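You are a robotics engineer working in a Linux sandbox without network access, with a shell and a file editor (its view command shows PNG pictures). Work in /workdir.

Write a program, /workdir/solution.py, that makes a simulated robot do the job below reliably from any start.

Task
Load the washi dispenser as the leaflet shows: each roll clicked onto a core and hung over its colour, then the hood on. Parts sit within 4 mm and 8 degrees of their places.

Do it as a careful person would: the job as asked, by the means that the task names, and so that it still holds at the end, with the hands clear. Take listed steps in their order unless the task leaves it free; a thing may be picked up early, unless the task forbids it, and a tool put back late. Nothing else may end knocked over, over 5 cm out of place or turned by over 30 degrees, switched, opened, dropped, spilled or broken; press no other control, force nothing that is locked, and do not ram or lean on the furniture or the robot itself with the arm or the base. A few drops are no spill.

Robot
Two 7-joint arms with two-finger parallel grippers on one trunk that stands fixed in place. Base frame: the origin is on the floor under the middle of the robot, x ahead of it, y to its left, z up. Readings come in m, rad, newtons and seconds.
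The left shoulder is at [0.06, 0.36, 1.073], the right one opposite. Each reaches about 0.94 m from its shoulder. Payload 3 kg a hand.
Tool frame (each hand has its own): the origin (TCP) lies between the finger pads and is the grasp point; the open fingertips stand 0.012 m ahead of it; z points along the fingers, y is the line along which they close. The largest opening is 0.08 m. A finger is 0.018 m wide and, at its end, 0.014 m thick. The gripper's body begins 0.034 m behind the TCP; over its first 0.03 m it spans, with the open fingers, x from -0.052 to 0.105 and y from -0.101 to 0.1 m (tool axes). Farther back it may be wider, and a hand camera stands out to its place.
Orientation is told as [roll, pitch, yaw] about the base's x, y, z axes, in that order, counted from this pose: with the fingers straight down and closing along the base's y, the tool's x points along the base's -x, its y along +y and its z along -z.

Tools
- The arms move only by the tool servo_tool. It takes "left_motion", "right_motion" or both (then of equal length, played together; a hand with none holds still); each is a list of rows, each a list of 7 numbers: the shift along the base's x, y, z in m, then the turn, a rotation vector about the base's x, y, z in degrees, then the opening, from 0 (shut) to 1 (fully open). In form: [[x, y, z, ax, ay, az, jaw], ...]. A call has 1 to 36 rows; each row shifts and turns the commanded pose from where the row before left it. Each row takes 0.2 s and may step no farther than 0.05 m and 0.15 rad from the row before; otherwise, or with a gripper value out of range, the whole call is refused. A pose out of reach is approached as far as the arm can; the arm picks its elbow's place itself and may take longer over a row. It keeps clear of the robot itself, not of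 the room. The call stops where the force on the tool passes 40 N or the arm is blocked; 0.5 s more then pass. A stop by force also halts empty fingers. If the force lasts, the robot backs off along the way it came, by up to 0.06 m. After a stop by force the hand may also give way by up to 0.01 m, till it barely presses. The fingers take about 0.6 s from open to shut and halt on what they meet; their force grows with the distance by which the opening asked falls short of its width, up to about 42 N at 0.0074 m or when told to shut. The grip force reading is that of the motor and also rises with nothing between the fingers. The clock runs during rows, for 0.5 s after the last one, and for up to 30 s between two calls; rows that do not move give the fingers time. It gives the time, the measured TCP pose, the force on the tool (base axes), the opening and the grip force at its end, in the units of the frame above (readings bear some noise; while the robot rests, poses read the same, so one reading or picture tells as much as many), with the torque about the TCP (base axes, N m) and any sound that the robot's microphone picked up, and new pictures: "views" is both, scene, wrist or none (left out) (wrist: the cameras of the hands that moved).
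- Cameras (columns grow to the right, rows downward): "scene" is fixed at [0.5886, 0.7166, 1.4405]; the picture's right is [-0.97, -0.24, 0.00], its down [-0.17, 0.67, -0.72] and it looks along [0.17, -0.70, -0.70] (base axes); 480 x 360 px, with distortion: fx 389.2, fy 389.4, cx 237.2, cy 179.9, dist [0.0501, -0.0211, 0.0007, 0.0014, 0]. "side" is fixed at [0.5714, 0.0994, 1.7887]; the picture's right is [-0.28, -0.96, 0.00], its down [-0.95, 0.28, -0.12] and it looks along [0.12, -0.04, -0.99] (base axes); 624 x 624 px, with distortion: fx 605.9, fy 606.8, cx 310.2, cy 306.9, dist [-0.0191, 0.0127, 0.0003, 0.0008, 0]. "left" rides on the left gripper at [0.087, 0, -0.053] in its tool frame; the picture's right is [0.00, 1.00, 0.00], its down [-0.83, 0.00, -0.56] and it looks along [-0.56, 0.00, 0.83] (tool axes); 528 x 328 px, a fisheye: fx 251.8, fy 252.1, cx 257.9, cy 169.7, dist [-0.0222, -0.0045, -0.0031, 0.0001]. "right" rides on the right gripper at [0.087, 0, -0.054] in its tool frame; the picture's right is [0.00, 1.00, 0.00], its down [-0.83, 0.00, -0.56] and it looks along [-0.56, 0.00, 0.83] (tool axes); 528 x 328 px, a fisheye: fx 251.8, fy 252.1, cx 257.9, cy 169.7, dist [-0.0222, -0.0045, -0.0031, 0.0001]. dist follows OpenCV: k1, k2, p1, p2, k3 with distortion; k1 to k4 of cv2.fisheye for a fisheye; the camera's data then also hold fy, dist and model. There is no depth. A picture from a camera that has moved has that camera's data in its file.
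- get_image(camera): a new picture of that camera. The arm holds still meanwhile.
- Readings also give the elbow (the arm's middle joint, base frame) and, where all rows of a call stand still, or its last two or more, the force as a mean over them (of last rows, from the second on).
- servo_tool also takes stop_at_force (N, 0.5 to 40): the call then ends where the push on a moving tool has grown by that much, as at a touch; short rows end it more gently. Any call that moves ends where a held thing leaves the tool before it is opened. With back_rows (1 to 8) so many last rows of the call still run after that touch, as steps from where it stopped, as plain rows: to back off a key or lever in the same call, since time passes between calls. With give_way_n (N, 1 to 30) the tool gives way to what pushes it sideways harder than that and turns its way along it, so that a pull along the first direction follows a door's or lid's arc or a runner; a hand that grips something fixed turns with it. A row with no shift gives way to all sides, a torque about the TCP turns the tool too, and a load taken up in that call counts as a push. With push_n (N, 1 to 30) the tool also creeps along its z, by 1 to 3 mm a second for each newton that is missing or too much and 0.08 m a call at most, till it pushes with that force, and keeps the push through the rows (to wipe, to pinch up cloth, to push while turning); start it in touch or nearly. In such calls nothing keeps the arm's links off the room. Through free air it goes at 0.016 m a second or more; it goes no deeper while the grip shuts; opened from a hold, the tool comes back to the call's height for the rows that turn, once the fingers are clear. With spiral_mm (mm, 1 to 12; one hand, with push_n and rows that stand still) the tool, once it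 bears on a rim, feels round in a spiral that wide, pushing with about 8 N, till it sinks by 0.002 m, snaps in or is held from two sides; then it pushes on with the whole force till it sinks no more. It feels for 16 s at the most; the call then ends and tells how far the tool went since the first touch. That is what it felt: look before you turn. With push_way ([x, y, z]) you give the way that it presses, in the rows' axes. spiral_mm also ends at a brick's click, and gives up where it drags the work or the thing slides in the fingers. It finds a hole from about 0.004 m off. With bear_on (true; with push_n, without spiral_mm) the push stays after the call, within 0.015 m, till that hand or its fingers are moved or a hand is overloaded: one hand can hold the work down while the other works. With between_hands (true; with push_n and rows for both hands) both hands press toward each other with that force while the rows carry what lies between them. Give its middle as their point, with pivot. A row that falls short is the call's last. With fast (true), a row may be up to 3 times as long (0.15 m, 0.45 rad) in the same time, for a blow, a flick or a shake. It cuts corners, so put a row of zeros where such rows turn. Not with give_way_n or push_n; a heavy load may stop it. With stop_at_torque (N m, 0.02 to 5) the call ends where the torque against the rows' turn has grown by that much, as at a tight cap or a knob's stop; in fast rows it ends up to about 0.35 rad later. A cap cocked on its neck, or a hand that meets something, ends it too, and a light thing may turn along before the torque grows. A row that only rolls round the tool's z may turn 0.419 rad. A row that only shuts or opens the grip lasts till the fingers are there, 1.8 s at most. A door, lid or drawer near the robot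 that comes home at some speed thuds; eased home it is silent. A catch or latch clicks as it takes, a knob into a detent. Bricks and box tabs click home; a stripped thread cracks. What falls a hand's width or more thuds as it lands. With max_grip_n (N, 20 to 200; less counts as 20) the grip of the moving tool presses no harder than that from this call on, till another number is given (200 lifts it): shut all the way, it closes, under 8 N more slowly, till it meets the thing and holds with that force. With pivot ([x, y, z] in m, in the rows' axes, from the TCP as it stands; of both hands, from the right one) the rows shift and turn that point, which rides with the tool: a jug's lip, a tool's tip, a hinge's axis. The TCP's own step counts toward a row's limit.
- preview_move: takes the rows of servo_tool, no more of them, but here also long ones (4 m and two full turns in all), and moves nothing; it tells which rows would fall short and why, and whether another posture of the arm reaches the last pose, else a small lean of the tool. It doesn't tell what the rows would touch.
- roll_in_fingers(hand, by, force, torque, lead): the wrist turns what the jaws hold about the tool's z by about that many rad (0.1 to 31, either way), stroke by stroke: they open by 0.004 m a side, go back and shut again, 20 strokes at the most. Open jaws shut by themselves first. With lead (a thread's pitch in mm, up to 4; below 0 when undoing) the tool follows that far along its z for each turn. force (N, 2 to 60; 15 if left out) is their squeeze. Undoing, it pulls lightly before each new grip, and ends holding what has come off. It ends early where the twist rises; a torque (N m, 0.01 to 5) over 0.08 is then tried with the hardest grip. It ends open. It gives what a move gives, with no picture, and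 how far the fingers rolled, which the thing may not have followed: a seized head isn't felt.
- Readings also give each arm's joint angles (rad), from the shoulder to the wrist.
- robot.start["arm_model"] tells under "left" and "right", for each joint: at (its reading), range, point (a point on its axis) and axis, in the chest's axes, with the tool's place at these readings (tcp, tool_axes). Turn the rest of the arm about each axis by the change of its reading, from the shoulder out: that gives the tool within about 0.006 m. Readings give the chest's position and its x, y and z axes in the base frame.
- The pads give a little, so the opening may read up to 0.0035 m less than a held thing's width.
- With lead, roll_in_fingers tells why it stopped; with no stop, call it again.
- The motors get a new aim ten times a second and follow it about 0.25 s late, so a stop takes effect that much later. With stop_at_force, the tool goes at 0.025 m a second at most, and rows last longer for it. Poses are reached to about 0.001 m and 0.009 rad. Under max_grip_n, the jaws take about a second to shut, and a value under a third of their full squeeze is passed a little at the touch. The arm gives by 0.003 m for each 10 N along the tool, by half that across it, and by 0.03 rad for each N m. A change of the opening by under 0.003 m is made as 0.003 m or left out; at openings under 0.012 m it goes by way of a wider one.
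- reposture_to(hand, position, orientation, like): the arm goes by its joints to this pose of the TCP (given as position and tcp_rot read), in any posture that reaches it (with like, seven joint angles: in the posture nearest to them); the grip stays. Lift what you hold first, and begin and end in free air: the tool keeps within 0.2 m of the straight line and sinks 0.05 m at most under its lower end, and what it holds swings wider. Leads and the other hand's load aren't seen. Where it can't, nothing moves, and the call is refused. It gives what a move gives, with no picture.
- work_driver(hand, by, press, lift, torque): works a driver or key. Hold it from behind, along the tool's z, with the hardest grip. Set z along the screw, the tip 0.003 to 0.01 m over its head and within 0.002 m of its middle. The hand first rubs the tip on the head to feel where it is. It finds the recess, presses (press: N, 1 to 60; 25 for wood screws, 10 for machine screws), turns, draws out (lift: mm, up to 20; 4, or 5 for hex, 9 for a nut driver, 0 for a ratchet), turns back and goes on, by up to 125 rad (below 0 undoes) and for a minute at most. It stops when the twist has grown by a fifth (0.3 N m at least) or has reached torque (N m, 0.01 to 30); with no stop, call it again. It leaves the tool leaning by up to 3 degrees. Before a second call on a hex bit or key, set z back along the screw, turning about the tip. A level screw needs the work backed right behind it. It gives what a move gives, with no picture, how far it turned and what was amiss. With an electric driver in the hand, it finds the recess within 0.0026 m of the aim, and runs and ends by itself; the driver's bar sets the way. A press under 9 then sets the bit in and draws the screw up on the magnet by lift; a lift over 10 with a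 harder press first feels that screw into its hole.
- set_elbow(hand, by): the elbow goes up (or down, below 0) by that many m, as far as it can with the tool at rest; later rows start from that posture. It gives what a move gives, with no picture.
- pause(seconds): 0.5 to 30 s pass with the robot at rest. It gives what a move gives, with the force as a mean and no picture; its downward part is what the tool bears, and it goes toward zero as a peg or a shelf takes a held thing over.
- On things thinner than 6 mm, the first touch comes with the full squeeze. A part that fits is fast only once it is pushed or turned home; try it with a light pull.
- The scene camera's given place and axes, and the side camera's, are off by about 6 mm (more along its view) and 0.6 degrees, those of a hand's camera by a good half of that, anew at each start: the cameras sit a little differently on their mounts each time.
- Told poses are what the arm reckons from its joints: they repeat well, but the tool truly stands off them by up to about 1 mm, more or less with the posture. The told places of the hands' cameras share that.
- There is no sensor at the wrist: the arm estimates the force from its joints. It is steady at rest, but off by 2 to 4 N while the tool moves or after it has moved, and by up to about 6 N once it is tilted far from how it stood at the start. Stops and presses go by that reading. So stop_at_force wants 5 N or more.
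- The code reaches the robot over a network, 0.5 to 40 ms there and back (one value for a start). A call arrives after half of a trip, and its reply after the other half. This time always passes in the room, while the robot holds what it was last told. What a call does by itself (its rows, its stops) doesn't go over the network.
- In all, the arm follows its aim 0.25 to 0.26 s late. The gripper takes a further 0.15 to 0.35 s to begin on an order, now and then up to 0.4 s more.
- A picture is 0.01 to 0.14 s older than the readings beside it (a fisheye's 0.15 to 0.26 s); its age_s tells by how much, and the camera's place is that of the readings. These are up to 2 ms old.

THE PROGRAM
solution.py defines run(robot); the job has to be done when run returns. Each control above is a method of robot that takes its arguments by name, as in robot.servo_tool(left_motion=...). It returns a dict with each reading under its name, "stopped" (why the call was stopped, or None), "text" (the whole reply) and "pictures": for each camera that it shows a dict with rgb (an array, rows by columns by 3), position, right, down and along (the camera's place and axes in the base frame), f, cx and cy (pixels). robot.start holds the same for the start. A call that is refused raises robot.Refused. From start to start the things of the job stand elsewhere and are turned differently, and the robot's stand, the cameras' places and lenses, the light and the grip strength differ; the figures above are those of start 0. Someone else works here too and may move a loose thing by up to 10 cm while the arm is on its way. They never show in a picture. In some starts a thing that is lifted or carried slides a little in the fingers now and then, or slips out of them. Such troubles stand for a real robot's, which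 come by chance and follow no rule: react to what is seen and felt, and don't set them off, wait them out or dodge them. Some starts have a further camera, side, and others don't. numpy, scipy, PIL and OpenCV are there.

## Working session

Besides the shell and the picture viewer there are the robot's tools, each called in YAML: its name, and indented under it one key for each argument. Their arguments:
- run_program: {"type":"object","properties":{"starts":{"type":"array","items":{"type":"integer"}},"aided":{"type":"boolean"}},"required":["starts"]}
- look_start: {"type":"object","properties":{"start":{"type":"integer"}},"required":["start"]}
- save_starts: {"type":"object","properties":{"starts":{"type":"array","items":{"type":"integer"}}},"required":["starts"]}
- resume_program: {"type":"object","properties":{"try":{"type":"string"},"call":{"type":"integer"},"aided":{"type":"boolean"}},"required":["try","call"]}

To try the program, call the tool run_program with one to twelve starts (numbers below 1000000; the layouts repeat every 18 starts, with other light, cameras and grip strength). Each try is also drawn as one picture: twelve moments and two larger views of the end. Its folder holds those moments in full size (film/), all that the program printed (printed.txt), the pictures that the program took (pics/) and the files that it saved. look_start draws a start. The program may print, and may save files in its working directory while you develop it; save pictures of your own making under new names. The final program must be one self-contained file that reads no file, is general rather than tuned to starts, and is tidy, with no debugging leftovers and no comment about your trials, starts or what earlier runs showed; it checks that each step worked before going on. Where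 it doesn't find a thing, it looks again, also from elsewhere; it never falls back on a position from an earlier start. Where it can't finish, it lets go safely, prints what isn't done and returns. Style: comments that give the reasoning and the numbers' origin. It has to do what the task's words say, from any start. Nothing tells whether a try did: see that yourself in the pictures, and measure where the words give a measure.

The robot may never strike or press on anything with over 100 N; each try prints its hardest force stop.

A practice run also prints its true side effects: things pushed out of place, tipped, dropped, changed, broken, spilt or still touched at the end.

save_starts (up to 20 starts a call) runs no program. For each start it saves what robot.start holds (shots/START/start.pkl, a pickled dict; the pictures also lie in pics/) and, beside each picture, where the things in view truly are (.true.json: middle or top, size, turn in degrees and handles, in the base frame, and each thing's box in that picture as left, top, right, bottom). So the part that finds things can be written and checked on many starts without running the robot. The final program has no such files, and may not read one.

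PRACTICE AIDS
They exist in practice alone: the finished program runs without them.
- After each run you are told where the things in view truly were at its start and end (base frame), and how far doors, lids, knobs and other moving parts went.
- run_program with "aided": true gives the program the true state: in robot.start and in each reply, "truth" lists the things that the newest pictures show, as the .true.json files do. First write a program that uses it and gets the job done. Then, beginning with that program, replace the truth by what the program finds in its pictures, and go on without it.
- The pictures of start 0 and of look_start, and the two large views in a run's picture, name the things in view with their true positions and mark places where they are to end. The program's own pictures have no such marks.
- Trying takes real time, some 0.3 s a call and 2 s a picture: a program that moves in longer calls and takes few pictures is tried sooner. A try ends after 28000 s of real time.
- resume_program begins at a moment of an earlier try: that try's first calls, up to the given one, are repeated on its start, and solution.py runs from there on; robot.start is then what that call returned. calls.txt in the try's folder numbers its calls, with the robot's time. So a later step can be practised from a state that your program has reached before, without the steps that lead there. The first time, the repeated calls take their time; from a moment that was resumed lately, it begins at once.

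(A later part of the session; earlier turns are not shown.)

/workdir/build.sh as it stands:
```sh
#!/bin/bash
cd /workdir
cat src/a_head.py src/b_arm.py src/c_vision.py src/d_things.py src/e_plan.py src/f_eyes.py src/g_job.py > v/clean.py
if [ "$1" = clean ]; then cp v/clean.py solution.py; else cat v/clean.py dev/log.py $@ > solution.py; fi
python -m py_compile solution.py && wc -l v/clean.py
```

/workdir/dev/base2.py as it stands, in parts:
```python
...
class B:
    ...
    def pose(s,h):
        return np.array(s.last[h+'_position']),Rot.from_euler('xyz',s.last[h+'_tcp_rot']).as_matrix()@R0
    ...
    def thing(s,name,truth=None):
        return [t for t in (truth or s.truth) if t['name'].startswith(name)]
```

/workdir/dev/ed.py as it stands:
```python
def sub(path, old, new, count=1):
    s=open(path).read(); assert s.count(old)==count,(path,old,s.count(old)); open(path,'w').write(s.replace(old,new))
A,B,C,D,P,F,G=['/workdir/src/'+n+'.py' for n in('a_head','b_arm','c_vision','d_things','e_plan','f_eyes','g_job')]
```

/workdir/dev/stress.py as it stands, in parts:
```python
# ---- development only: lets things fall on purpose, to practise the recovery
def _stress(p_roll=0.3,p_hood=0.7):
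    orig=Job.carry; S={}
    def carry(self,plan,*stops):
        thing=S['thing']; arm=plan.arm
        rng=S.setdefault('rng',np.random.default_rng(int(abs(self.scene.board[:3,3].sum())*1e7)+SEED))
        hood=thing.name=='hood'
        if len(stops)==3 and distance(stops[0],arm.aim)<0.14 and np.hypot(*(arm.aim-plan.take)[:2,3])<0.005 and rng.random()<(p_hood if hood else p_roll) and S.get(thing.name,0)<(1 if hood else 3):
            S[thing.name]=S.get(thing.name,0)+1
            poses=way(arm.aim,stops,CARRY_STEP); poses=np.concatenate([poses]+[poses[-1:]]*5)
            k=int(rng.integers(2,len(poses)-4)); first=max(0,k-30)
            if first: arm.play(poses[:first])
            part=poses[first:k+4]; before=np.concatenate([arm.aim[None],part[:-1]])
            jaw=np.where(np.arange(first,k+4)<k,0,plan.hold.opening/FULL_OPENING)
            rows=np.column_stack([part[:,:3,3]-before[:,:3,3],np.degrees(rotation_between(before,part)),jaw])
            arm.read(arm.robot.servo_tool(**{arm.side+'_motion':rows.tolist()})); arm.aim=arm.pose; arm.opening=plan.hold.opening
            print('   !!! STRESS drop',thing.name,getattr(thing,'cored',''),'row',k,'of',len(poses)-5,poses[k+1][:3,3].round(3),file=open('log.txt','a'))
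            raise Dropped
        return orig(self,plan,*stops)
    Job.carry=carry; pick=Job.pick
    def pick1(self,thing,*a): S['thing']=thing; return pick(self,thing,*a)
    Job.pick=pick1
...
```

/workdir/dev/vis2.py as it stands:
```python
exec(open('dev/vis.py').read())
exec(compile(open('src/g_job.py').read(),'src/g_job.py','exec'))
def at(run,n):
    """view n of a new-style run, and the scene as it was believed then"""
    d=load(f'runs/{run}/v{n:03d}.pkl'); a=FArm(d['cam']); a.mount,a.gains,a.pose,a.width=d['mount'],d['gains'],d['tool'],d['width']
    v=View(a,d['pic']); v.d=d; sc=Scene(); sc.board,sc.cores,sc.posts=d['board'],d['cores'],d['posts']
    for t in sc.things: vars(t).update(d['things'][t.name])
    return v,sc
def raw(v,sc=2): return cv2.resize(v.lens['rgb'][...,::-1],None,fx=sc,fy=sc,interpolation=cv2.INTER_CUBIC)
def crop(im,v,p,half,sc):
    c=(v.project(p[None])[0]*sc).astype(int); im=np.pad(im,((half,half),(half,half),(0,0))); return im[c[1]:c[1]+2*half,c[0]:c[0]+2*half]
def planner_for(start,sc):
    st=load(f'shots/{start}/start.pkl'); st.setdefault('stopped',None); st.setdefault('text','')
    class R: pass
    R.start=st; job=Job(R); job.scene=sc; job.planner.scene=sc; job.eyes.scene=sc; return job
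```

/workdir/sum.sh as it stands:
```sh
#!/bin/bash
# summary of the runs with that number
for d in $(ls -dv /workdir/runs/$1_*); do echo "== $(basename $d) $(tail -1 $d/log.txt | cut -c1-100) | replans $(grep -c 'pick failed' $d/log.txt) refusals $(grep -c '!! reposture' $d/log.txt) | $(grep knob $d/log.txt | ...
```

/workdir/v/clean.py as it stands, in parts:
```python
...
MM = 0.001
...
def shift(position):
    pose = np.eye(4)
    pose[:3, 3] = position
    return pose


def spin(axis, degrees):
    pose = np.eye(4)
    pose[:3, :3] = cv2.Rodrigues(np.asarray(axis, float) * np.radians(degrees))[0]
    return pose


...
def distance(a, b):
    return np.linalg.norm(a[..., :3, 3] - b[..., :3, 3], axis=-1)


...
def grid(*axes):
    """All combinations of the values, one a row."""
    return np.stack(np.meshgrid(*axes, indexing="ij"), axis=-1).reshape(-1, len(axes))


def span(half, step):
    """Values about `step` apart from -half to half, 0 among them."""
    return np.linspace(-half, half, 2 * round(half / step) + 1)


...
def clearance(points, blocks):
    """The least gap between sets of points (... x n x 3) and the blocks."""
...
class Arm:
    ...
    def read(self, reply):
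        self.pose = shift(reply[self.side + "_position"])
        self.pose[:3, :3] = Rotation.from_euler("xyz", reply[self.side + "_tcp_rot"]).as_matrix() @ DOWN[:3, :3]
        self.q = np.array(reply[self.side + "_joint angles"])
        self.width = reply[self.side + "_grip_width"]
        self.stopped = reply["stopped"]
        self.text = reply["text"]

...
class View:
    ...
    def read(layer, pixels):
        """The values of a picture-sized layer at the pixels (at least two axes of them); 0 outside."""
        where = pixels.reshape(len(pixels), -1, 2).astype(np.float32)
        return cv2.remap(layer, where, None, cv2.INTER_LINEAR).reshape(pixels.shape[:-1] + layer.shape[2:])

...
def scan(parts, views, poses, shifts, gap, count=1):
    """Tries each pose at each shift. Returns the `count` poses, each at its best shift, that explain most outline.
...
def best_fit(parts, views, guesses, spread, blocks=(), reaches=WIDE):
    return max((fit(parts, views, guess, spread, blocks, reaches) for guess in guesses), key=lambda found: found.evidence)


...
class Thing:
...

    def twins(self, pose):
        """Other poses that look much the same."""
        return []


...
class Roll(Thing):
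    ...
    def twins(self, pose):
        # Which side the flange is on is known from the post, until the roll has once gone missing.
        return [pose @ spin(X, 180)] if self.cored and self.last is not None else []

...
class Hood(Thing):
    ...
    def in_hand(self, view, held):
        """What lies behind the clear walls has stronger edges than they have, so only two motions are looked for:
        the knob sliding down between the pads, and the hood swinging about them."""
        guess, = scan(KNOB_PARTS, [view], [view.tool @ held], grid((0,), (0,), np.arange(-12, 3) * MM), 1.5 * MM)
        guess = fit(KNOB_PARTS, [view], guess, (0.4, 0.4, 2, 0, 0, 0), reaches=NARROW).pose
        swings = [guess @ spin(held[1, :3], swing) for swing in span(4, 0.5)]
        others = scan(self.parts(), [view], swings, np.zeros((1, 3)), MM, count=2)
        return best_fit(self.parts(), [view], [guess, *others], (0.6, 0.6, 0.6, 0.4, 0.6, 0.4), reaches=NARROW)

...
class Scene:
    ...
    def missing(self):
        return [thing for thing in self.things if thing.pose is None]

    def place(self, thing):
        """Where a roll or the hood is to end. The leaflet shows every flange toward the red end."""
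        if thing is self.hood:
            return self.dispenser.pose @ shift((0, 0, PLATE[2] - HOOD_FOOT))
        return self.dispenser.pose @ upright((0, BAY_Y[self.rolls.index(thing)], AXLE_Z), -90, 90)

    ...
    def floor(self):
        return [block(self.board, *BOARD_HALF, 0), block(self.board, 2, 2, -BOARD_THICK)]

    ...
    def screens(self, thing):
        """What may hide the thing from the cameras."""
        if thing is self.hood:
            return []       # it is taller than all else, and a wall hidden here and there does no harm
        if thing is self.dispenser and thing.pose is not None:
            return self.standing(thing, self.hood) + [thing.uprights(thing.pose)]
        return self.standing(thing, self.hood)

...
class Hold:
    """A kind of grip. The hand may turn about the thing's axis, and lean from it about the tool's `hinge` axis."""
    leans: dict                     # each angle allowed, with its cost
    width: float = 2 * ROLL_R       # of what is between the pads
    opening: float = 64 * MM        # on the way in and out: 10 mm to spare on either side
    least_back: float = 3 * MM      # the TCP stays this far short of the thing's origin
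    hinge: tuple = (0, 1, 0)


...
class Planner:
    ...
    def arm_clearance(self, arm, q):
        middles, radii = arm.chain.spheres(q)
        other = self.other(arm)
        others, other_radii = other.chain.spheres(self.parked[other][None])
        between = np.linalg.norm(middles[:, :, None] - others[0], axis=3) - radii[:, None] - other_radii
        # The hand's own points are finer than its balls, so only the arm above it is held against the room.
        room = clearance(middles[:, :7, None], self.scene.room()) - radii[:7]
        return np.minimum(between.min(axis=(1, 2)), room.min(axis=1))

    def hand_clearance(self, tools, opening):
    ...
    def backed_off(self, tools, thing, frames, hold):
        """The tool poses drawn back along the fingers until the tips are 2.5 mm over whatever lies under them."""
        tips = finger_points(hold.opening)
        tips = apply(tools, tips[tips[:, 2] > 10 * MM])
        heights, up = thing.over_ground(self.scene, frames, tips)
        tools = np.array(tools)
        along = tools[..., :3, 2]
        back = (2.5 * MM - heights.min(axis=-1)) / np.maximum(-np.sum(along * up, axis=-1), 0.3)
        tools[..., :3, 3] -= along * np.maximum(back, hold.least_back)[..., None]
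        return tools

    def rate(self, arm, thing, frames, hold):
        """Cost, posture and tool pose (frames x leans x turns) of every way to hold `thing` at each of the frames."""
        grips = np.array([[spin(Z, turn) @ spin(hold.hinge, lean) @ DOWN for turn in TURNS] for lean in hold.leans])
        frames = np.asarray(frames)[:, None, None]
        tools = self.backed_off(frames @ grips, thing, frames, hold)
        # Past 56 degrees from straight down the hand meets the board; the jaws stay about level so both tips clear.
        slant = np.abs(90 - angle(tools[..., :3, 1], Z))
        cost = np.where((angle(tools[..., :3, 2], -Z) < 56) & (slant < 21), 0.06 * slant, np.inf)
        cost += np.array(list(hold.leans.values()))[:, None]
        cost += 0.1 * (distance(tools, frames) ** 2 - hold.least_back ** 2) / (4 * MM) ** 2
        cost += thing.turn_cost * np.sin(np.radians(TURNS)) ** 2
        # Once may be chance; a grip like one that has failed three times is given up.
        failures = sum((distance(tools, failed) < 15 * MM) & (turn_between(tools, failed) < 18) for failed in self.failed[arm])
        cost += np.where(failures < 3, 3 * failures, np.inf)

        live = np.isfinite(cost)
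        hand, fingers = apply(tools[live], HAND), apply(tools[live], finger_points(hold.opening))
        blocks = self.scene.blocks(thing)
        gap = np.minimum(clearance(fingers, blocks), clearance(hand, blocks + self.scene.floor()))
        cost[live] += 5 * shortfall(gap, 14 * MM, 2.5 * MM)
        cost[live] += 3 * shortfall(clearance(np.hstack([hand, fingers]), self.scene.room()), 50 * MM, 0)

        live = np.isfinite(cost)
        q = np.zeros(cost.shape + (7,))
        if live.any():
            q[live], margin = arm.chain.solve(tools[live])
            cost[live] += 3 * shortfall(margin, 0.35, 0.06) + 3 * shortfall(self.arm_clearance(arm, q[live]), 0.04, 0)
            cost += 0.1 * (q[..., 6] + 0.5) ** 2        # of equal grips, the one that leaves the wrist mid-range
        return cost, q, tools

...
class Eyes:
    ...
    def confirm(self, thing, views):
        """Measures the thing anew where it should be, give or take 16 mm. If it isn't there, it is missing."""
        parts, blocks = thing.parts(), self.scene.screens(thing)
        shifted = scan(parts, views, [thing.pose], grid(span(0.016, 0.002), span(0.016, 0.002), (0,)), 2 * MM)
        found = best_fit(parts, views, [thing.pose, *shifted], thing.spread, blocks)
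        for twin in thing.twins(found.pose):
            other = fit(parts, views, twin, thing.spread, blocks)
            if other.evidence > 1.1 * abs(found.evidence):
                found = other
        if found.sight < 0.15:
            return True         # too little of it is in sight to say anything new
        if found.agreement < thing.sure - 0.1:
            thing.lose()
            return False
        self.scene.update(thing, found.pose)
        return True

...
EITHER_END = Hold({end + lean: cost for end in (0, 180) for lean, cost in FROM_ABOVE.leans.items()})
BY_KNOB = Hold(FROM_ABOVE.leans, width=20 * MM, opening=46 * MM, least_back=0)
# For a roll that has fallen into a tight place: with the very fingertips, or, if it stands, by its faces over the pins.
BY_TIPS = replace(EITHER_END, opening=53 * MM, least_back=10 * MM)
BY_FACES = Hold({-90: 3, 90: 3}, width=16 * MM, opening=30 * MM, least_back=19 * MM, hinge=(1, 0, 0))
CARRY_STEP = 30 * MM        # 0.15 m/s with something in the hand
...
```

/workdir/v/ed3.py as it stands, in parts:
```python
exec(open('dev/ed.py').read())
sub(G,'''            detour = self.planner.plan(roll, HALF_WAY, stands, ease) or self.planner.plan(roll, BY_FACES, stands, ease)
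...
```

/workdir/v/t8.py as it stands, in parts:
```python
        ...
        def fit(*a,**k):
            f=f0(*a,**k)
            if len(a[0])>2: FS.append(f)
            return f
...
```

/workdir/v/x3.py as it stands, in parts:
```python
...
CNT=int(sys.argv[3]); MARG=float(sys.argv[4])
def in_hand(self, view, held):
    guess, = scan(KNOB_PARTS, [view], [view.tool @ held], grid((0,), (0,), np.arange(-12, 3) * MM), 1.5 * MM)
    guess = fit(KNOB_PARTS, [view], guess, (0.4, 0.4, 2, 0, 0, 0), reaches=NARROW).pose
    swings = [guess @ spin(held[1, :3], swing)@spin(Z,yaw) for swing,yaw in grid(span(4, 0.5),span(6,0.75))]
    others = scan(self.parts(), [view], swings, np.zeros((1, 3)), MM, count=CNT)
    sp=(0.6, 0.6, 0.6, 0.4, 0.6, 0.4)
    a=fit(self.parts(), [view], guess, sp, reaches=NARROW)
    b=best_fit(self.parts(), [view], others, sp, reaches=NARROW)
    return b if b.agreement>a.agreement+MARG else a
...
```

```bash
cd /workdir && export OMP_NUM_THREADS=1 OPENBLAS_NUM_THREADS=1; cat > v/e1.py <<'E'
exec(open('dev/ed.py').read())
sub(D,'''    def twins(self, pose):
        """Other poses that look much the same."""
        return []
''','''    def measure(self, views, blocks):
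        """The best sighting within 16 mm of where the thing should be."""
        shifted = scan(self.parts(), views, [self.pose], grid(span(0.016, 0.002), span(0.016, 0.002), (0,)), 2 * MM)
        return best_fit(self.parts(), views, [self.pose, *shifted], self.spread, blocks)
''')
sub(D,'''    def twins(self, pose):
        # Which side the flange is on is known from the post, until the roll has once gone missing.
        return [pose @ spin(X, 180)] if self.cored and self.last is not None else []
''','''    def measure(self, views, blocks):
        found = super().measure(views, blocks)
        # Which side the flange is on is known from the post, until the roll has once gone missing.
        if self.cored and self.last is not None:
            flipped = fit(self.parts(), views, found.pose @ spin(X, 180), self.spread, blocks)
            if flipped.evidence > 1.1 * abs(found.evidence):
                return flipped
        return found
''')
sub(D,'''    def in_hand(self, view, held):
        """What lies behind the clear walls has stronger edges than they have, so only two motions are looked for:
        the knob sliding down between the pads, and the hood swinging about them."""
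''','''    def measure(self, views, blocks):
        """The faint edge of a clear wall is easily taken for the board's, so the knob alone gives the place."""
        knob = self.knob(views, self.pose[:3, 3])
        if knob.agreement < 0.3:
            return knob
        guess = shift(knob.pose[:3, 3] - self.pose[:3, 3]) @ self.pose
        turns = [guess @ spin(Z, yaw) @ spin(Y, tilt) for yaw, tilt in grid(span(10, 1), span(10, 2))]
        others = scan(self.parts()[:2], views, turns, np.zeros((1, 3)), 2 * MM, count=3)
        return best_fit(self.parts(), views, [guess, *others], (0.15, 0.15, 0.15, *self.spread[3:]), blocks)

    def in_hand(self, view, held):
        """What lies behind the clear walls has stronger edges than they have, so only three motions are looked for:
        the knob sliding down between the pads or rolling between them, and the hood swinging about them."""
''')
sub(D,'''        swings = [guess @ spin(held[1, :3], swing) for swing in span(4, 0.5)]
        others = scan(self.parts(), [view], swings, np.zeros((1, 3)), MM, count=2)
''','''        turns = [guess @ spin(held[1, :3], swing) @ spin(Z, yaw) for swing, yaw in grid(span(4, 0.5), span(6, 0.75))]
        others = scan(self.parts(), [view], turns, np.zeros((1, 3)), MM, count=4)
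''')
sub(F,'''        """Measures the thing anew where it should be, give or take 16 mm. If it isn't there, it is missing."""
        parts, blocks = thing.parts(), self.scene.screens(thing)
        shifted = scan(parts, views, [thing.pose], grid(span(0.016, 0.002), span(0.016, 0.002), (0,)), 2 * MM)
        found = best_fit(parts, views, [thing.pose, *shifted], thing.spread, blocks)
        for twin in thing.twins(found.pose):
            other = fit(parts, views, twin, thing.spread, blocks)
            if other.evidence > 1.1 * abs(found.evidence):
                found = other
''','''        """Measures the thing anew where it should be. If it isn't there, it is missing."""
        found = thing.measure(views, self.scene.screens(thing))
''')
# wrist against the things
sub(P,'''        room = clearance(middles[:, :7, None], self.scene.room()) - radii[:7]
        return np.minimum(between.min(axis=(1, 2)), room.min(axis=1))
''','''        # The balls have 20 mm or more to spare, which is given up near things whose place is known so much better.
        room = clearance(middles[:, :7, None], self.scene.room())
        things = clearance(middles[:, :7, None], self.scene.blocks() + self.scene.floor()) + 20 * MM
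        return np.minimum(between.min(axis=(1, 2)), (np.minimum(room, things) - radii[:7]).min(axis=1))
''')
sub(P,'''    least_back: float = 3 * MM      # the TCP stays this far short of the thing's origin
''','''    # How far short of the thing's origin the TCP may stay. Gripped much farther out, a roll squirts from the pads.
    back: tuple = (3 * MM, 15 * MM)
''')
sub(P,"np.maximum(back, hold.least_back)","np.maximum(back, hold.back[0])")
sub(P,'''        cost += 0.1 * (distance(tools, frames) ** 2 - hold.least_back ** 2) / (4 * MM) ** 2
''','''        back = distance(tools, frames)
        cost += np.where(back < hold.back[1], 0.1 * (back ** 2 - hold.back[0] ** 2) / (4 * MM) ** 2, np.inf)
''')
sub(G,"least_back=0)","back=(0, 8 * MM))")
sub(G,"least_back=10 * MM)","back=(10 * MM, 15 * MM))")
sub(G,"least_back=19 * MM,","back=(19 * MM, 25 * MM),")
E
(python v/sim.py 0 > v/s0_old.txt & python v/sim.py 1 > v/s1_old.txt; wait); python v/e1.py && ./build.sh && (python v/sim.py 0 > v/s0.txt & python v/sim.py 1 > v/s1.txt; wait); cat v/s0_old.txt v/s1_old.txt | sort -n | cut -d' ' -f1-4 | tr '\n' ';'; echo; cat v/s0.txt v/s1.txt | sort -n; python v/t8.py; python v/t9.py
```

```text
1674 v/clean.py
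0 ok 30s 49;1 ok 10s 28;2 ok 19s 34;3 ok 13s 34;4 ok 46s 47;5 ok 18s 37;6 ok 21s 38;7 ok 25s 38;8 ok 11s 27;9 ok 11s 35;10 ok 24s 45;11 ok 17s 33;12 ok 12s 33;13 ok 14s 31;14 ok 70s 59;15 ok 16s 47;16 ok 16s 47;17 ok 33s 43;
0 ok 29s 49 rF5 rH4 rA0 oF4 oF0 oH4 oA0 yF4 yF1 yH5 yA1 gF3 gF1 gH4 gA1 bF1 bH3 bA2 pF1 pH3 pA0 hB3
1 ok 10s 28 rF1 rH4 rA0 oF1 oH3 oA0 yF1 yH4(10) yA0 gF3 gH3(9) gA0 bF1 bH2 bA0 pF1 pH2 pA0 hB2
2 ok 18s 34 rF1 rH4 rA0 oF1 oH3 oA0 yF2 yH4 yA0 gF2 gF1 gH3 gA0 bF1 bH2 bA0 pF3 pF1 pH2 pA0 hB2
3 ok 12s 35 rF0 rH5 rA1 oF2 oH3 oA0 yF1 yH5 yA0 gF1 gH4 gA0 bF2 bH3 bA0 pF5 pH2 pA0 hB1
4 ok 43s 47 rF2 rH4 rA1 oF1 oH4 oA0 yF3 yF1 yH4 yA0 gF3 gF1 gH3 gA0 bF4 bF1 bH3 bA0 pF6 pF1 pH3 pA0 hB3
5 ok 18s 37 rF3 rH5 rA1 oF1 oH4 oA0 yF1 yH4 yA2 gF1 gH4 gA2 bF2 bH3 bA0 pF1 pH3 pA0 hB1
6 ok 20s 38 rF1 rH4 rA0 oF1 oH3 oA0 yF2 yH4(9) yA0 gF3 gH3 gA0 bF3 bH3 bA0 pF4 pF1 pH5 pA0 hB1
7 ok 24s 38 rF3 rH4 rA0 oF2 oH3 oA0 yF3 yH4(6) yA0 gF4 gF1 gH5 gA0 bF1 bH2 bA0 pF1 pH3 pA0 hB2
8 ok 10s 28 rF1 rH4 rA0 oF1 oH4 oA0 yF2 yH3 yA0 gF1 gH3(6) gA0 bF2 bH2 bA0 pF1 pH2 pA0 hB1
9 ok 11s 36 rF1 rH3 rA0 oF2 oH3 oA0 yF2 yH4(9) yA0 gF3 gH3 gA0 bF1 bH3 bA0 pF4 pH3 pA1 hB1
10 ok 27s 46 rF1 rH5(4) rA0 oF3 oH5 oA1 yF2 yH4(12) yA0 gF2 gF1 gH5 gA0 bF1 bH4 bA0 pF6 pF1 pH4 pA0 hB1
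11 ok 16s 33 rF0 rH4 rA0 oF3 oH4 oA0 yF1 yH4(14) yA0 gF2 gF1 gH4 gA0 bF1 bH4 bA0 pF1 pH2 pA0 hB1
12 ok 11s 34 rF0 rH4 rA0 oF2 oH4 oA0 yF2 yH4(13) yA2 gF3 gH4(13) gA2 bF1 bH2 bA0 pF1 pH2 pA0 hB1
13 ok 14s 31 rF1 rH5 rA1 oF1 oH4 oA0 yF1 yH4 yA0 gF1 gH3 gA0 bF2 bH2 bA0 pF3 pH2 pA0 hB2
14 ok 65s 61 rF2 rH4(14) rA3 oF2 oF0 oH5 oA1 yF5 yF1 yH5(-3) yA0 gF3 gF1 gH6 gA1 bF4 bF1 bH5 bA1 pF3 pF1 pH5 pA1 hB1
15 ok 17s 49 rF3 rH6 rA1 oF4 oH5 oA2 yF1 yH3 yA2 gF2 gF1 gH3 gA2 bF1 bH3 bA2 pF1 pH3 pA2 hB1
16 ok 16s 47 rF10 rF1 rH4 rA0 oF1 oH5 oA1 yF1 yH3 yA1 gF5 gH5 gA1 bF1 bH3 bA0 pF1 pH2 pA0 hB2
17 ok 29s 43 rF0 rH4 rA0 oF1 oH4 oA0 yF4 yF1 yH3 yA0 gF3 gF1 gH3 gA0 bF5 bF1 bH2 bA0 pF4 pF1 pH2 pA0 hB2
014_start1 61 tilt 6 knob [2.5 2.5 2.5 2.5] foot [0.3 0.3 0.3 0.3] yaw [0.2 0.2 0.2 0.2] ag [0.78 0.78 0.78 0.78]
014_start3 67 tilt 0 knob [0.5 0.7 0.6 0.5] foot [0.4 1.6 1.6 0.4] yaw [0.4 1.9 1.9 0.4] ag [0.5  0.51 0.51 0.51]
020_start7 143 tilt 0 knob [0.8 0.7 0.7 0.7] foot [3. 3. 3. 3.] yaw [1.1 1.1 1.1 1.1] ag [0.63 0.63 0.63 0.63]
020_start8 111 tilt 12 knob [7.4 7.2 7.2 7.2] foot [10.5  4.   7.2  5.4] yaw [0.1 2.5 3.  1. ] ag [0.55 0.36 0.3  0.29]
140 median [0.8  0.74 0.25 0.74] p90 [1.44 1.53 0.51 0.77] max [ 7.4  10.51  2.95  0.79] min ag 0.29 0.57
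Still running in the background as job /tmp/bash_jobs.1000/c126ee0e36e7 (pid 7232).
```

```bash
sleep 60; cat /tmp/bash_jobs.1000/c126ee0e36e7/stdout | tail -4; cd /workdir; cat v/cov4.py
```

```text
014_start3 67 tilt 0 knob [0.5 0.7 0.6 0.5] foot [0.4 1.6 1.6 0.4] yaw [0.4 1.9 1.9 0.4] ag [0.5  0.51 0.51 0.51]
020_start7 143 tilt 0 knob [0.8 0.7 0.7 0.7] foot [3. 3. 3. 3.] yaw [1.1 1.1 1.1 1.1] ag [0.63 0.63 0.63 0.63]
020_start8 111 tilt 12 knob [7.4 7.2 7.2 7.2] foot [10.5  4.   7.2  5.4] yaw [0.1 2.5 3.  1. ] ag [0.55 0.36 0.3  0.29]
140 median [0.8  0.74 0.25 0.74] p90 [1.44 1.53 0.51 0.77] max [ 7.4  10.51  2.95  0.79] min ag 0.29 0.57
exec(open('dev/vis2.py').read())
out=load('v/cov_0.pkl')+load('v/cov_1.pkl')
cases=[o for o in out if o[5]['now']>9]
def play(start,sc,first):
    job=planner_for(start,sc); steps=[]
    def bring(thing,plan,*a,**k):
        steps.append('%s:%s%.0f'%(thing.name[0],[k for k,v in globals().items() if v is plan.hold][0][:6],plan.cost)); thing.pose=plan.target; return True
    def hung(rolls,views):
        for r in rolls: r.placed=True
        if first.placed: raise ZeroDivisionError
    job.bring=bring; job.look_around=lambda *a:[]; job.check_hung=hung; job.survey=lambda:None; job.eyes.view=lambda a:None
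    t=time.process_time()
    try: job.do(); r='?'
    except ZeroDivisionError: r='ok'
    except Unfinished as e: r='FAIL'
    return r,'%.0fs'%(time.process_time()-t),' '.join(steps[:9])+(' ..%d'%len(steps) if len(steps)>9 else '')
if sys.argv[1]=='0':
  for run,n,i in (('018_start0',73,3),('018_start3',67,4),('018_start6',31,0)):
    v,sc=at(run,n); print(run,sc.rolls[i].pose[:3,3].round(3),play(int(run[9:]),sc,sc.rolls[i]),flush=True)
for j,(start,run,k,kind,T,r) in enumerate(cases):
    if j%2!=int(sys.argv[1]): continue
    v,sc=at(run,k); roll=[r for r in sc.rolls if not r.placed][0]
    was=roll.cored; roll.cored=not kind.startswith('bare'); roll.pose=T
    if was and not roll.cored: sc.cores.append([p for p in sc.posts if all(distance(p,c)>0.01 for c in sc.cores)][-1])
    if roll.cored and not was: sc.cores.pop(0)
    print(start,k,kind,'%.0f'%r['now'],*play(start,sc,roll),flush=True)
```

```bash
ps aux | grep python | head; cat /tmp/bash_jobs.1000/c126ee0e36e7/stdout | tail -3
```

```text
agent     7291  0.0  0.0   4320  2664 ?        S    16:48   0:00 grep python
020_start7 143 tilt 0 knob [0.8 0.7 0.7 0.7] foot [3. 3. 3. 3.] yaw [1.1 1.1 1.1 1.1] ag [0.63 0.63 0.63 0.63]
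020_start8 111 tilt 12 knob [7.4 7.2 7.2 7.2] foot [10.5  4.   7.2  5.4] yaw [0.1 2.5 3.  1. ] ag [0.55 0.36 0.3  0.29]
140 median [0.8  0.74 0.25 0.74] p90 [1.44 1.53 0.51 0.77] max [ 7.4  10.51  2.95  0.79] min ag 0.29 0.57
```

```bash
cd /workdir && sleep 20; tail -3 /tmp/bash_jobs.1000/c126ee0e36e7/stdout; sed -i 's/p_roll=0.3,p_hood=0.7/p_roll=0.12,p_hood=0.8/; s/^SEED=1/SEED=2/' dev/stress.py && ./build.sh dev/stress.py; export OMP_NUM_THREADS=1 OPENBLAS_NUM_THREADS=1; (nohup python v/cov4.py 0 > v/c0.txt 2>&1 &) ; (nohup python v/cov4.py 1 > v/c1.txt 2>&1 &)
```

```text
still 92 median [0.7  0.23 0.62] p90 [1.29 0.44 0.68] max [1.61 0.57 0.72] bad 0.0
yawed 92 median [0.7  0.25 0.62] p90 [1.3  0.47 0.68] max [2.08 4.72 0.72] bad 0.03
0.47 s each
1674 v/clean.py
```

run_program:
  starts: [43,50,39,44,52,46]
  aided: true

```text
start 43: the program ran to its end; ended at 1107 s after 489 calls; force stops 0; side effects: none; picture: runs/022_start43/film.png
truly, at the start (base frame, m): tape core middle [0.64, 0.14, 0.79], turned 90.0 degrees; tape core middle [0.64, 0.218, 0.79], turned 90.0 degrees; tape core middle [0.64, 0.296, 0.79], turned 90.0 degrees; tape core middle [0.73, 0.14, 0.79], turned 90.0 degrees; tape core middle [0.73, 0.218, 0.79], turned 90.0 degrees; tape core middle [0.73, 0.296, 0.79], turned 90.0 degrees; dust hood middle [0.841, 0.103, 0.788], turned 104.0 degrees; red washi roll middle [0.876, -0.136, 0.747], turned 169.0 degrees; orange washi roll middle [0.814, -0.052, 0.756], turned 59.0 degrees; yellow washi roll middle [0.662, -0.279, 0.756], turned -48.0 degrees; green washi roll middle [0.73, -0.346, 0.756], turned 90.0 degrees; blue washi roll middle [0.56, -0.24, 0.756], turned -49.0 degrees; purple washi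 roll middle [0.601, 0.084, 0.756], turned -175.0 degrees; washi dispenser middle [0.69, -0.025, 0.772], turned -90.0 degrees; loading board middle [0.69, -0.025, 0.76], turned -90.0 degrees
truly, at the end (base frame, m): tape core middle [0.688, 0.053, 0.786], turned 0.0 degrees; tape core middle [0.688, 0.022, 0.786], turned 0.0 degrees; tape core middle [0.689, -0.072, 0.786], turned 0.0 degrees; tape core middle [0.688, -0.009, 0.786], turned 0.0 degrees; tape core middle [0.688, -0.04, 0.786], turned -180.0 degrees; tape core middle [0.689, -0.102, 0.786], turned -180.0 degrees; dust hood middle [0.688, -0.024, 0.795], turned 90.0 degrees; red washi roll middle [0.688, 0.053, 0.786], turned -180.0 degrees; orange washi roll middle [0.688, 0.022, 0.786], turned 0.0 degrees; yellow washi roll middle [0.688, -0.009, 0.786], turned -180.0 degrees; green washi roll middle [0.688, -0.04, 0.786], turned -180.0 degrees; blue washi roll middle [0.689, -0.072, 0.786], turned -180.0 degrees; purple washi roll middle [0.689, -0.102, 0.786], turned -180.0 degrees

start 50: the program ran to its end; ended at 3285 s after 1227 calls; force stops 0; side effects: none; picture: runs/022_start50/film.png
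truly, at the start (base frame, m): tape core middle [0.69, 0.19, 0.79], turned 90.0 degrees; tape core middle [0.69, 0.268, 0.79], turned 90.0 degrees; tape core middle [0.69, 0.346, 0.79], turned 90.0 degrees; tape core middle [0.78, 0.19, 0.79], turned 90.0 degrees; tape core middle [0.78, 0.268, 0.79], turned 90.0 degrees; tape core middle [0.78, 0.346, 0.79], turned 90.0 degrees; dust hood middle [0.6, 0.019, 0.788], turned 99.0 degrees; red washi roll middle [0.811, -0.125, 0.756], turned 177.0 degrees; orange washi roll middle [0.72, -0.234, 0.756], turned -90.0 degrees; yellow washi roll middle [0.87, -0.257, 0.756], turned -128.0 degrees; green washi roll middle [0.78, -0.296, 0.756], turned 90.0 degrees; blue washi roll middle [0.627, -0.395, 0.747], turned -36.0 degrees; purple washi roll middle [0.649, -0.308, 0.756], turned 67.0 degrees; washi dispenser middle [0.74, 0.025, 0.772], turned -90.0 degrees; loading board middle [0.74, 0.025, 0.76], turned -90.0 degrees
truly, at the end (base frame, m): tape core middle [0.74, 0.102, 0.786], turned 0.0 degrees; tape core middle [0.74, 0.041, 0.786], turned 0.0 degrees; tape core middle [0.74, -0.052, 0.786], turned 180.0 degrees; tape core middle [0.741, 0.071, 0.786], turned 180.0 degrees; tape core middle [0.741, 0.009, 0.786], turned 0.0 degrees; tape core middle [0.74, -0.021, 0.786], turned 180.0 degrees; dust hood middle [0.74, 0.025, 0.8], turned 84.0 degrees; red washi roll middle [0.74, 0.102, 0.786], turned 0.0 degrees; orange washi roll middle [0.741, 0.071, 0.786], turned -180.0 degrees; yellow washi roll middle [0.74, 0.041, 0.786], turned 180.0 degrees; green washi roll middle [0.741, 0.009, 0.786], turned 180.0 degrees; blue washi roll middle [0.74, -0.021, 0.786], turned 180.0 degrees; purple washi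 roll middle [0.74, -0.052, 0.786], turned 180.0 degrees
Not finished: the green roll was not found. Not in place: red roll, green roll, hood.

start 39: the program ran to its end; ended at 1013 s after 488 calls; force stops 0; side effects: none; picture: runs/022_start39/film.png
truly, at the start (base frame, m): tape core middle [0.54, 0.14, 0.79], turned 90.0 degrees; tape core middle [0.54, 0.218, 0.79], turned 90.0 degrees; tape core middle [0.54, 0.296, 0.79], turned 90.0 degrees; tape core middle [0.63, 0.14, 0.79], turned 90.0 degrees; tape core middle [0.63, 0.218, 0.79], turned 90.0 degrees; tape core middle [0.63, 0.296, 0.79], turned 90.0 degrees; dust hood middle [0.464, 0.053, 0.788], turned -92.0 degrees; red washi roll middle [0.468, -0.204, 0.756], turned -81.0 degrees; orange washi roll middle [0.695, -0.168, 0.756], turned 65.0 degrees; yellow washi roll middle [0.52, -0.271, 0.756], turned -73.0 degrees; green washi roll middle [0.63, -0.346, 0.756], turned 90.0 degrees; blue washi roll middle [0.696, -0.243, 0.756], turned -23.0 degrees; purple washi roll middle [0.61, -0.483, 0.747], turned 175.0 degrees; washi dispenser middle [0.59, -0.025, 0.772], turned -90.0 degrees; loading board middle [0.59, -0.025, 0.76], turned -90.0 degrees
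truly, at the end (base frame, m): tape core middle [0.591, -0.009, 0.786], turned 179.0 degrees; tape core middle [0.59, -0.039, 0.786], turned 179.0 degrees; tape core middle [0.59, -0.102, 0.786], turned 179.0 degrees; tape core middle [0.591, 0.053, 0.786], turned 179.0 degrees; tape core middle [0.591, 0.023, 0.786], turned 179.0 degrees; tape core middle [0.59, -0.071, 0.786], turned 179.0 degrees; dust hood middle [0.591, -0.024, 0.795], turned -91.0 degrees; red washi roll middle [0.591, 0.053, 0.786], turned -1.0 degrees; orange washi roll middle [0.591, 0.023, 0.786], turned 179.0 degrees; yellow washi roll middle [0.591, -0.009, 0.786], turned -1.0 degrees; green washi roll middle [0.59, -0.039, 0.786], turned 179.0 degrees; blue washi roll middle [0.59, -0.071, 0.786], turned -1.0 degrees; purple washi roll middle [0.59, -0.102, 0.786], turned -1.0 degrees

start 44: the program ran to its end; ended at 680 s after 369 calls; force stops 0; side effects: none; picture: runs/022_start44/film.png
truly, at the start (base frame, m): tape core middle [0.54, 0.14, 0.79], turned 90.0 degrees; tape core middle [0.54, 0.218, 0.79], turned 90.0 degrees; tape core middle [0.54, 0.296, 0.79], turned 90.0 degrees; tape core middle [0.63, 0.14, 0.79], turned 90.0 degrees; tape core middle [0.63, 0.218, 0.79], turned 90.0 degrees; tape core middle [0.63, 0.296, 0.79], turned 90.0 degrees; dust hood middle [0.742, -0.34, 0.785], turned 77.0 degrees; red washi roll middle [0.444, -0.36, 0.756], turned -149.0 degrees; orange washi roll middle [0.498, -0.027, 0.756], turned -34.0 degrees; yellow washi roll middle [0.757, -0.073, 0.753], turned 64.0 degrees; green washi roll middle [0.63, -0.346, 0.756], turned 90.0 degrees; blue washi roll middle [0.717, -0.187, 0.756], turned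 11.0 degrees; purple washi roll middle [0.67, 0.062, 0.756], turned -178.0 degrees; washi dispenser middle [0.59, -0.025, 0.772], turned -90.0 degrees; loading board middle [0.59, -0.025, 0.76], turned -90.0 degrees; dispenser leaflet middle [0.913, -0.058, 0.873], turned -88.0 degrees
truly, at the end (base frame, m): tape core middle [0.59, 0.053, 0.786], turned 0.0 degrees; tape core middle [0.59, -0.009, 0.786], turned 0.0 degrees; tape core middle [0.59, -0.072, 0.786], turned 0.0 degrees; tape core middle [0.59, 0.021, 0.786], turned -180.0 degrees; tape core middle [0.59, -0.041, 0.786], turned -180.0 degrees; tape core middle [0.59, -0.102, 0.786], turned 0.0 degrees; dust hood middle [0.59, -0.025, 0.795], turned 90.0 degrees; red washi roll middle [0.59, 0.053, 0.786], turned 180.0 degrees; orange washi roll middle [0.59, 0.021, 0.786], turned 0.0 degrees; yellow washi roll middle [0.59, -0.009, 0.786], turned 0.0 degrees; green washi roll middle [0.59, -0.041, 0.786], turned -180.0 degrees; blue washi roll middle [0.59, -0.072, 0.786], turned 0.0 degrees; purple washi roll middle [0.59, -0.102, 0.786], turned 0.0 degrees

start 52: the program ran to its end; ended at 839 s after 469 calls; force stops 0; side effects: none; picture: runs/022_start52/film.png
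truly, at the start (base frame, m): tape core middle [0.59, 0.24, 0.79], turned 90.0 degrees; tape core middle [0.59, 0.318, 0.79], turned 90.0 degrees; tape core middle [0.59, 0.396, 0.79], turned 90.0 degrees; tape core middle [0.68, 0.24, 0.79], turned 90.0 degrees; tape core middle [0.68, 0.318, 0.79], turned 90.0 degrees; tape core middle [0.68, 0.396, 0.79], turned 90.0 degrees; dust hood middle [0.81, 0.159, 0.787], turned -112.0 degrees; red washi roll middle [0.803, -0.003, 0.754], turned 77.0 degrees; orange washi roll middle [0.549, 0.209, 0.756], turned -84.0 degrees; yellow washi roll middle [0.537, 0.061, 0.756], turned 174.0 degrees; green washi roll middle [0.68, -0.246, 0.756], turned 90.0 degrees; blue washi roll middle [0.509, -0.145, 0.756], turned 134.0 degrees; purple washi roll middle [0.496, -0.029, 0.756], turned 82.0 degrees; washi dispenser middle [0.64, 0.075, 0.772], turned -90.0 degrees; loading board middle [0.64, 0.075, 0.76], turned -90.0 degrees
truly, at the end (base frame, m): tape core middle [0.64, 0.153, 0.786], turned 0.0 degrees; tape core middle [0.639, 0.09, 0.786], turned -1.0 degrees; tape core middle [0.639, -0.003, 0.786], turned 180.0 degrees; tape core middle [0.639, 0.121, 0.786], turned 179.0 degrees; tape core middle [0.638, 0.059, 0.786], turned -1.0 degrees; tape core middle [0.639, 0.028, 0.786], turned 180.0 degrees; dust hood middle [0.639, 0.074, 0.795], turned -90.0 degrees; red washi roll middle [0.64, 0.153, 0.786], turned 0.0 degrees; orange washi roll middle [0.639, 0.121, 0.786], turned -1.0 degrees; yellow washi roll middle [0.639, 0.09, 0.786], turned -1.0 degrees; green washi roll middle [0.638, 0.059, 0.786], turned 179.0 degrees; blue washi roll middle [0.639, 0.028, 0.786], turned 180.0 degrees; purple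 washi roll middle [0.639, -0.003, 0.786], turned 180.0 degrees

start 46: the program ran to its end; ended at 748 s after 409 calls; force stops 0; side effects: none; picture: runs/022_start46/film.png
truly, at the start (base frame, m): tape core middle [0.59, 0.24, 0.79], turned 90.0 degrees; tape core middle [0.59, 0.318, 0.79], turned 90.0 degrees; tape core middle [0.59, 0.396, 0.79], turned 90.0 degrees; tape core middle [0.68, 0.24, 0.79], turned 90.0 degrees; tape core middle [0.68, 0.318, 0.79], turned 90.0 degrees; tape core middle [0.68, 0.396, 0.79], turned 90.0 degrees; dust hood middle [0.491, 0.003, 0.788], turned -75.0 degrees; red washi roll middle [0.792, 0.154, 0.756], turned 180.0 degrees; orange washi roll middle [0.741, -0.113, 0.756], turned -170.0 degrees; yellow washi roll middle [0.665, -0.165, 0.756], turned 139.0 degrees; green washi roll middle [0.68, -0.246, 0.756], turned 90.0 degrees; blue washi roll middle [0.554, -0.172, 0.756], turned 116.0 degrees; purple washi roll middle [0.827, -0.017, 0.747], turned 86.0 degrees; washi dispenser middle [0.64, 0.075, 0.772], turned -90.0 degrees; loading board middle [0.64, 0.075, 0.76], turned -90.0 degrees
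truly, at the end (base frame, m): tape core middle [0.639, 0.153, 0.786], turned 0.0 degrees; tape core middle [0.64, 0.091, 0.786], turned 0.0 degrees; tape core middle [0.64, -0.002, 0.786], turned -180.0 degrees; tape core middle [0.64, 0.123, 0.786], turned 0.0 degrees; tape core middle [0.64, 0.06, 0.786], turned 0.0 degrees; tape core middle [0.639, 0.029, 0.786], turned -180.0 degrees; dust hood middle [0.64, 0.075, 0.795], turned -90.0 degrees; red washi roll middle [0.639, 0.153, 0.786], turned 0.0 degrees; orange washi roll middle [0.64, 0.123, 0.786], turned -180.0 degrees; yellow washi roll middle [0.64, 0.091, 0.786], turned -180.0 degrees; green washi roll middle [0.64, 0.06, 0.786], turned -180.0 degrees; blue washi roll middle [0.639, 0.029, 0.786], turned -180.0 degrees; purple washi roll middle [0.64, -0.002, 0.786], turned -180.0 degrees
```

```bash
cd /workdir; ./sum.sh 022 150 8; cat v/c0.txt v/c1.txt | grep -c ok; cat v/c0.txt v/c1.txt | grep -v " ok "
```

```text
== 022_start39 DONE t=1009 cpu 106 views 98 | replans 13 refusals 0 |  knob [ 0.7 -0.2 -1.2] ag 0.81 
42:   !!! STRESS drop red roll True row 16 of 26 [0.689 0.149 0.822]
43:    !!! missing after bring red roll
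54:   !!! STRESS drop red roll True row 26 of 37 [ 0.514 -0.074  0.842]
55:    !!! missing after bring red roll
114:    lower 11.0 !!!
154:   !!! STRESS drop yellow roll True row 6 of 12 [ 0.538 -0.056  0.838]
155:    !!! missing after bring yellow roll
260:   !!! STRESS drop green roll True row 18 of 29 [ 0.658 -0.041  0.851]
== 022_start43 DONE t=1102 cpu 279 views 113 | replans 3 refusals 0 |  knob [ 0.6 -0.1 -1.3] ag 0.71 
90:      play left 13 aim [0.6902 0.0219 0.8377] err [-32.4  -7.1   0.6] F [0.1, -1.1, -0.6] w 0.0 ['stopped in row 9 (left hand): the held thing left
91:    !!! missing after bring orange roll
93:    search orange roll 0.4s (0.6183 0.0051 0.7658 t91) ag 0.94 sight 1.00 ev 30 err [ 1.3  0.1 -5.2] tilt 90 !!! ([0.617, 0.005, 0.771], 90)
106:    lower 11.5 !!!
124:    confirm yellow roll !!! LOST ag 0.00 sight 1.00 (0.6617 -0.2781 0.7573 t1) ([0.749, -0.25, 0.756], 0)
126:    !!! missing after bring yellow roll
158:   !!! STRESS drop yellow roll True row 3 of 12 [ 0.592 -0.101  0.838]
159:    !!! missing after bring yellow roll
== 022_start44 DONE t=676 cpu 38 views 78 | replans 2 refusals 0 |  knob [ 0.2 0. -1.9] ag 0.87 
90:    lower 11.1 !!!
109:    lower 14.1 !!!
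155:   !!! STRESS drop green roll True row 11 of 37 [0.598 0.141 0.862]
156:    !!! missing after bring green roll
225:   !!! STRESS drop purple roll False row 2 of 17 [0.669 0.061 0.837]
226:    !!! missing after bring purple roll
234:    confirm purple roll !!! LOST ag 0.05 sight 1.00 (0.6700 0.0604 0.7569 t2) ([0.658, -0.016, 0.757], 1)
236:    !!! missing after bring purple roll
== 022_start46 DONE t=743 cpu 64 views 81 | replans 2 refusals 0 |  knob [ 0.8 -0.4 -1.8] ag 0.81 
65:   !!! STRESS drop orange roll False row 4 of 23 [ 0.739 -0.106  0.847]
66:    !!! missing after bring orange roll
261:    lower 6.9 !!!
294:   !!! STRESS drop hood  row 4 of 13 [0.51  0.012 0.895]
295:    !!! missing after bring hood
== 022_start50  | replans 6 refusals 0 | 
90:   !!! STRESS drop orange roll True row 7 of 23 [0.738 0.206 0.821]
91:    !!! missing after bring orange roll
170:    confirm green roll True ag 0.95 sight 1.00 (0.7931 -0.2856 0.7575 t1) moved 16.2 mm 7.7 deg err [-31.9 -23.6   0.5] tilt 0 !!!
174:    confirm green roll !!! LOST ag 0.05 sight 1.00 (0.7931 -0.2856 0.7575 t1) ([0.849, -0.243, 0.756], 0)
176:    !!! missing after bring green roll
178:    search green roll 0.2s (0.8471 -0.2436 0.7597 t6) ag 0.84 sight 1.00 ev 54 err [-1.9 -0.6  3.7] tilt 0 !!! ([0.849, -0.243, 0.756], 0)
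244:   !!! STRESS drop blue roll False row 18 of 34 [0.706 0.089 0.844]
245:    !!! missing after bring blue roll
== 022_start52 DONE t=834 cpu 67 views 99 | replans 2 refusals 0 |  knob [ 0.8 -0.6 -1.5] ag 0.75 
54:    lower 12.0 !!!
90:   !!! STRESS drop orange roll True row 6 of 24 [0.651 0.225 0.831]
91:    !!! missing after bring orange roll
134:   !!! STRESS drop yellow roll False row 19 of 19 [0.59  0.318 0.846]
135:    !!! missing after bring yellow roll
146:   !!! STRESS drop yellow roll False row 3 of 5 [0.59  0.318 0.841]
147:    !!! missing after bring yellow roll
158:   !!! STRESS drop yellow roll False row 4 of 6 [0.59  0.318 0.841]
106
018_start0 [0.718 0.269 0.769] ('ok', '5s', 'b:FROM_A1 b:HALF_W4 b:ACROSS3 p:FROM_A1 p:HALF_W3 g:BY_FAC10 g:ACROSS1')
018_start3 [0.537 0.027 0.771] ('ok', '4s', 'p:HALF_W2 p:ACROSS0 h:BY_KNO4 b:BY_FAC7 b:ACROSS1')
018_start6 [0.582 0.055 0.771] ('ok', '1s', 'r:BY_FAC4 r:ACROSS0')
14 27 barestand inf FAIL 229s y:FROM_A2 y:HALF_W4 y:ACROSS0 g:FROM_A3 g:FROM_A1 g:HALF_W5 g:ACROSS0 b:FROM_A4 b:FROM_A1 ..16
3 22 barestand inf FAIL 26s o:FROM_A1 o:HALF_W4 o:ACROSS0 y:FROM_A1 y:HALF_W3 y:ACROSS0 g:FROM_A5 g:HALF_W3 g:ACROSS0 ..16
5 57 stand inf FAIL 3s h:BY_KNO3
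```

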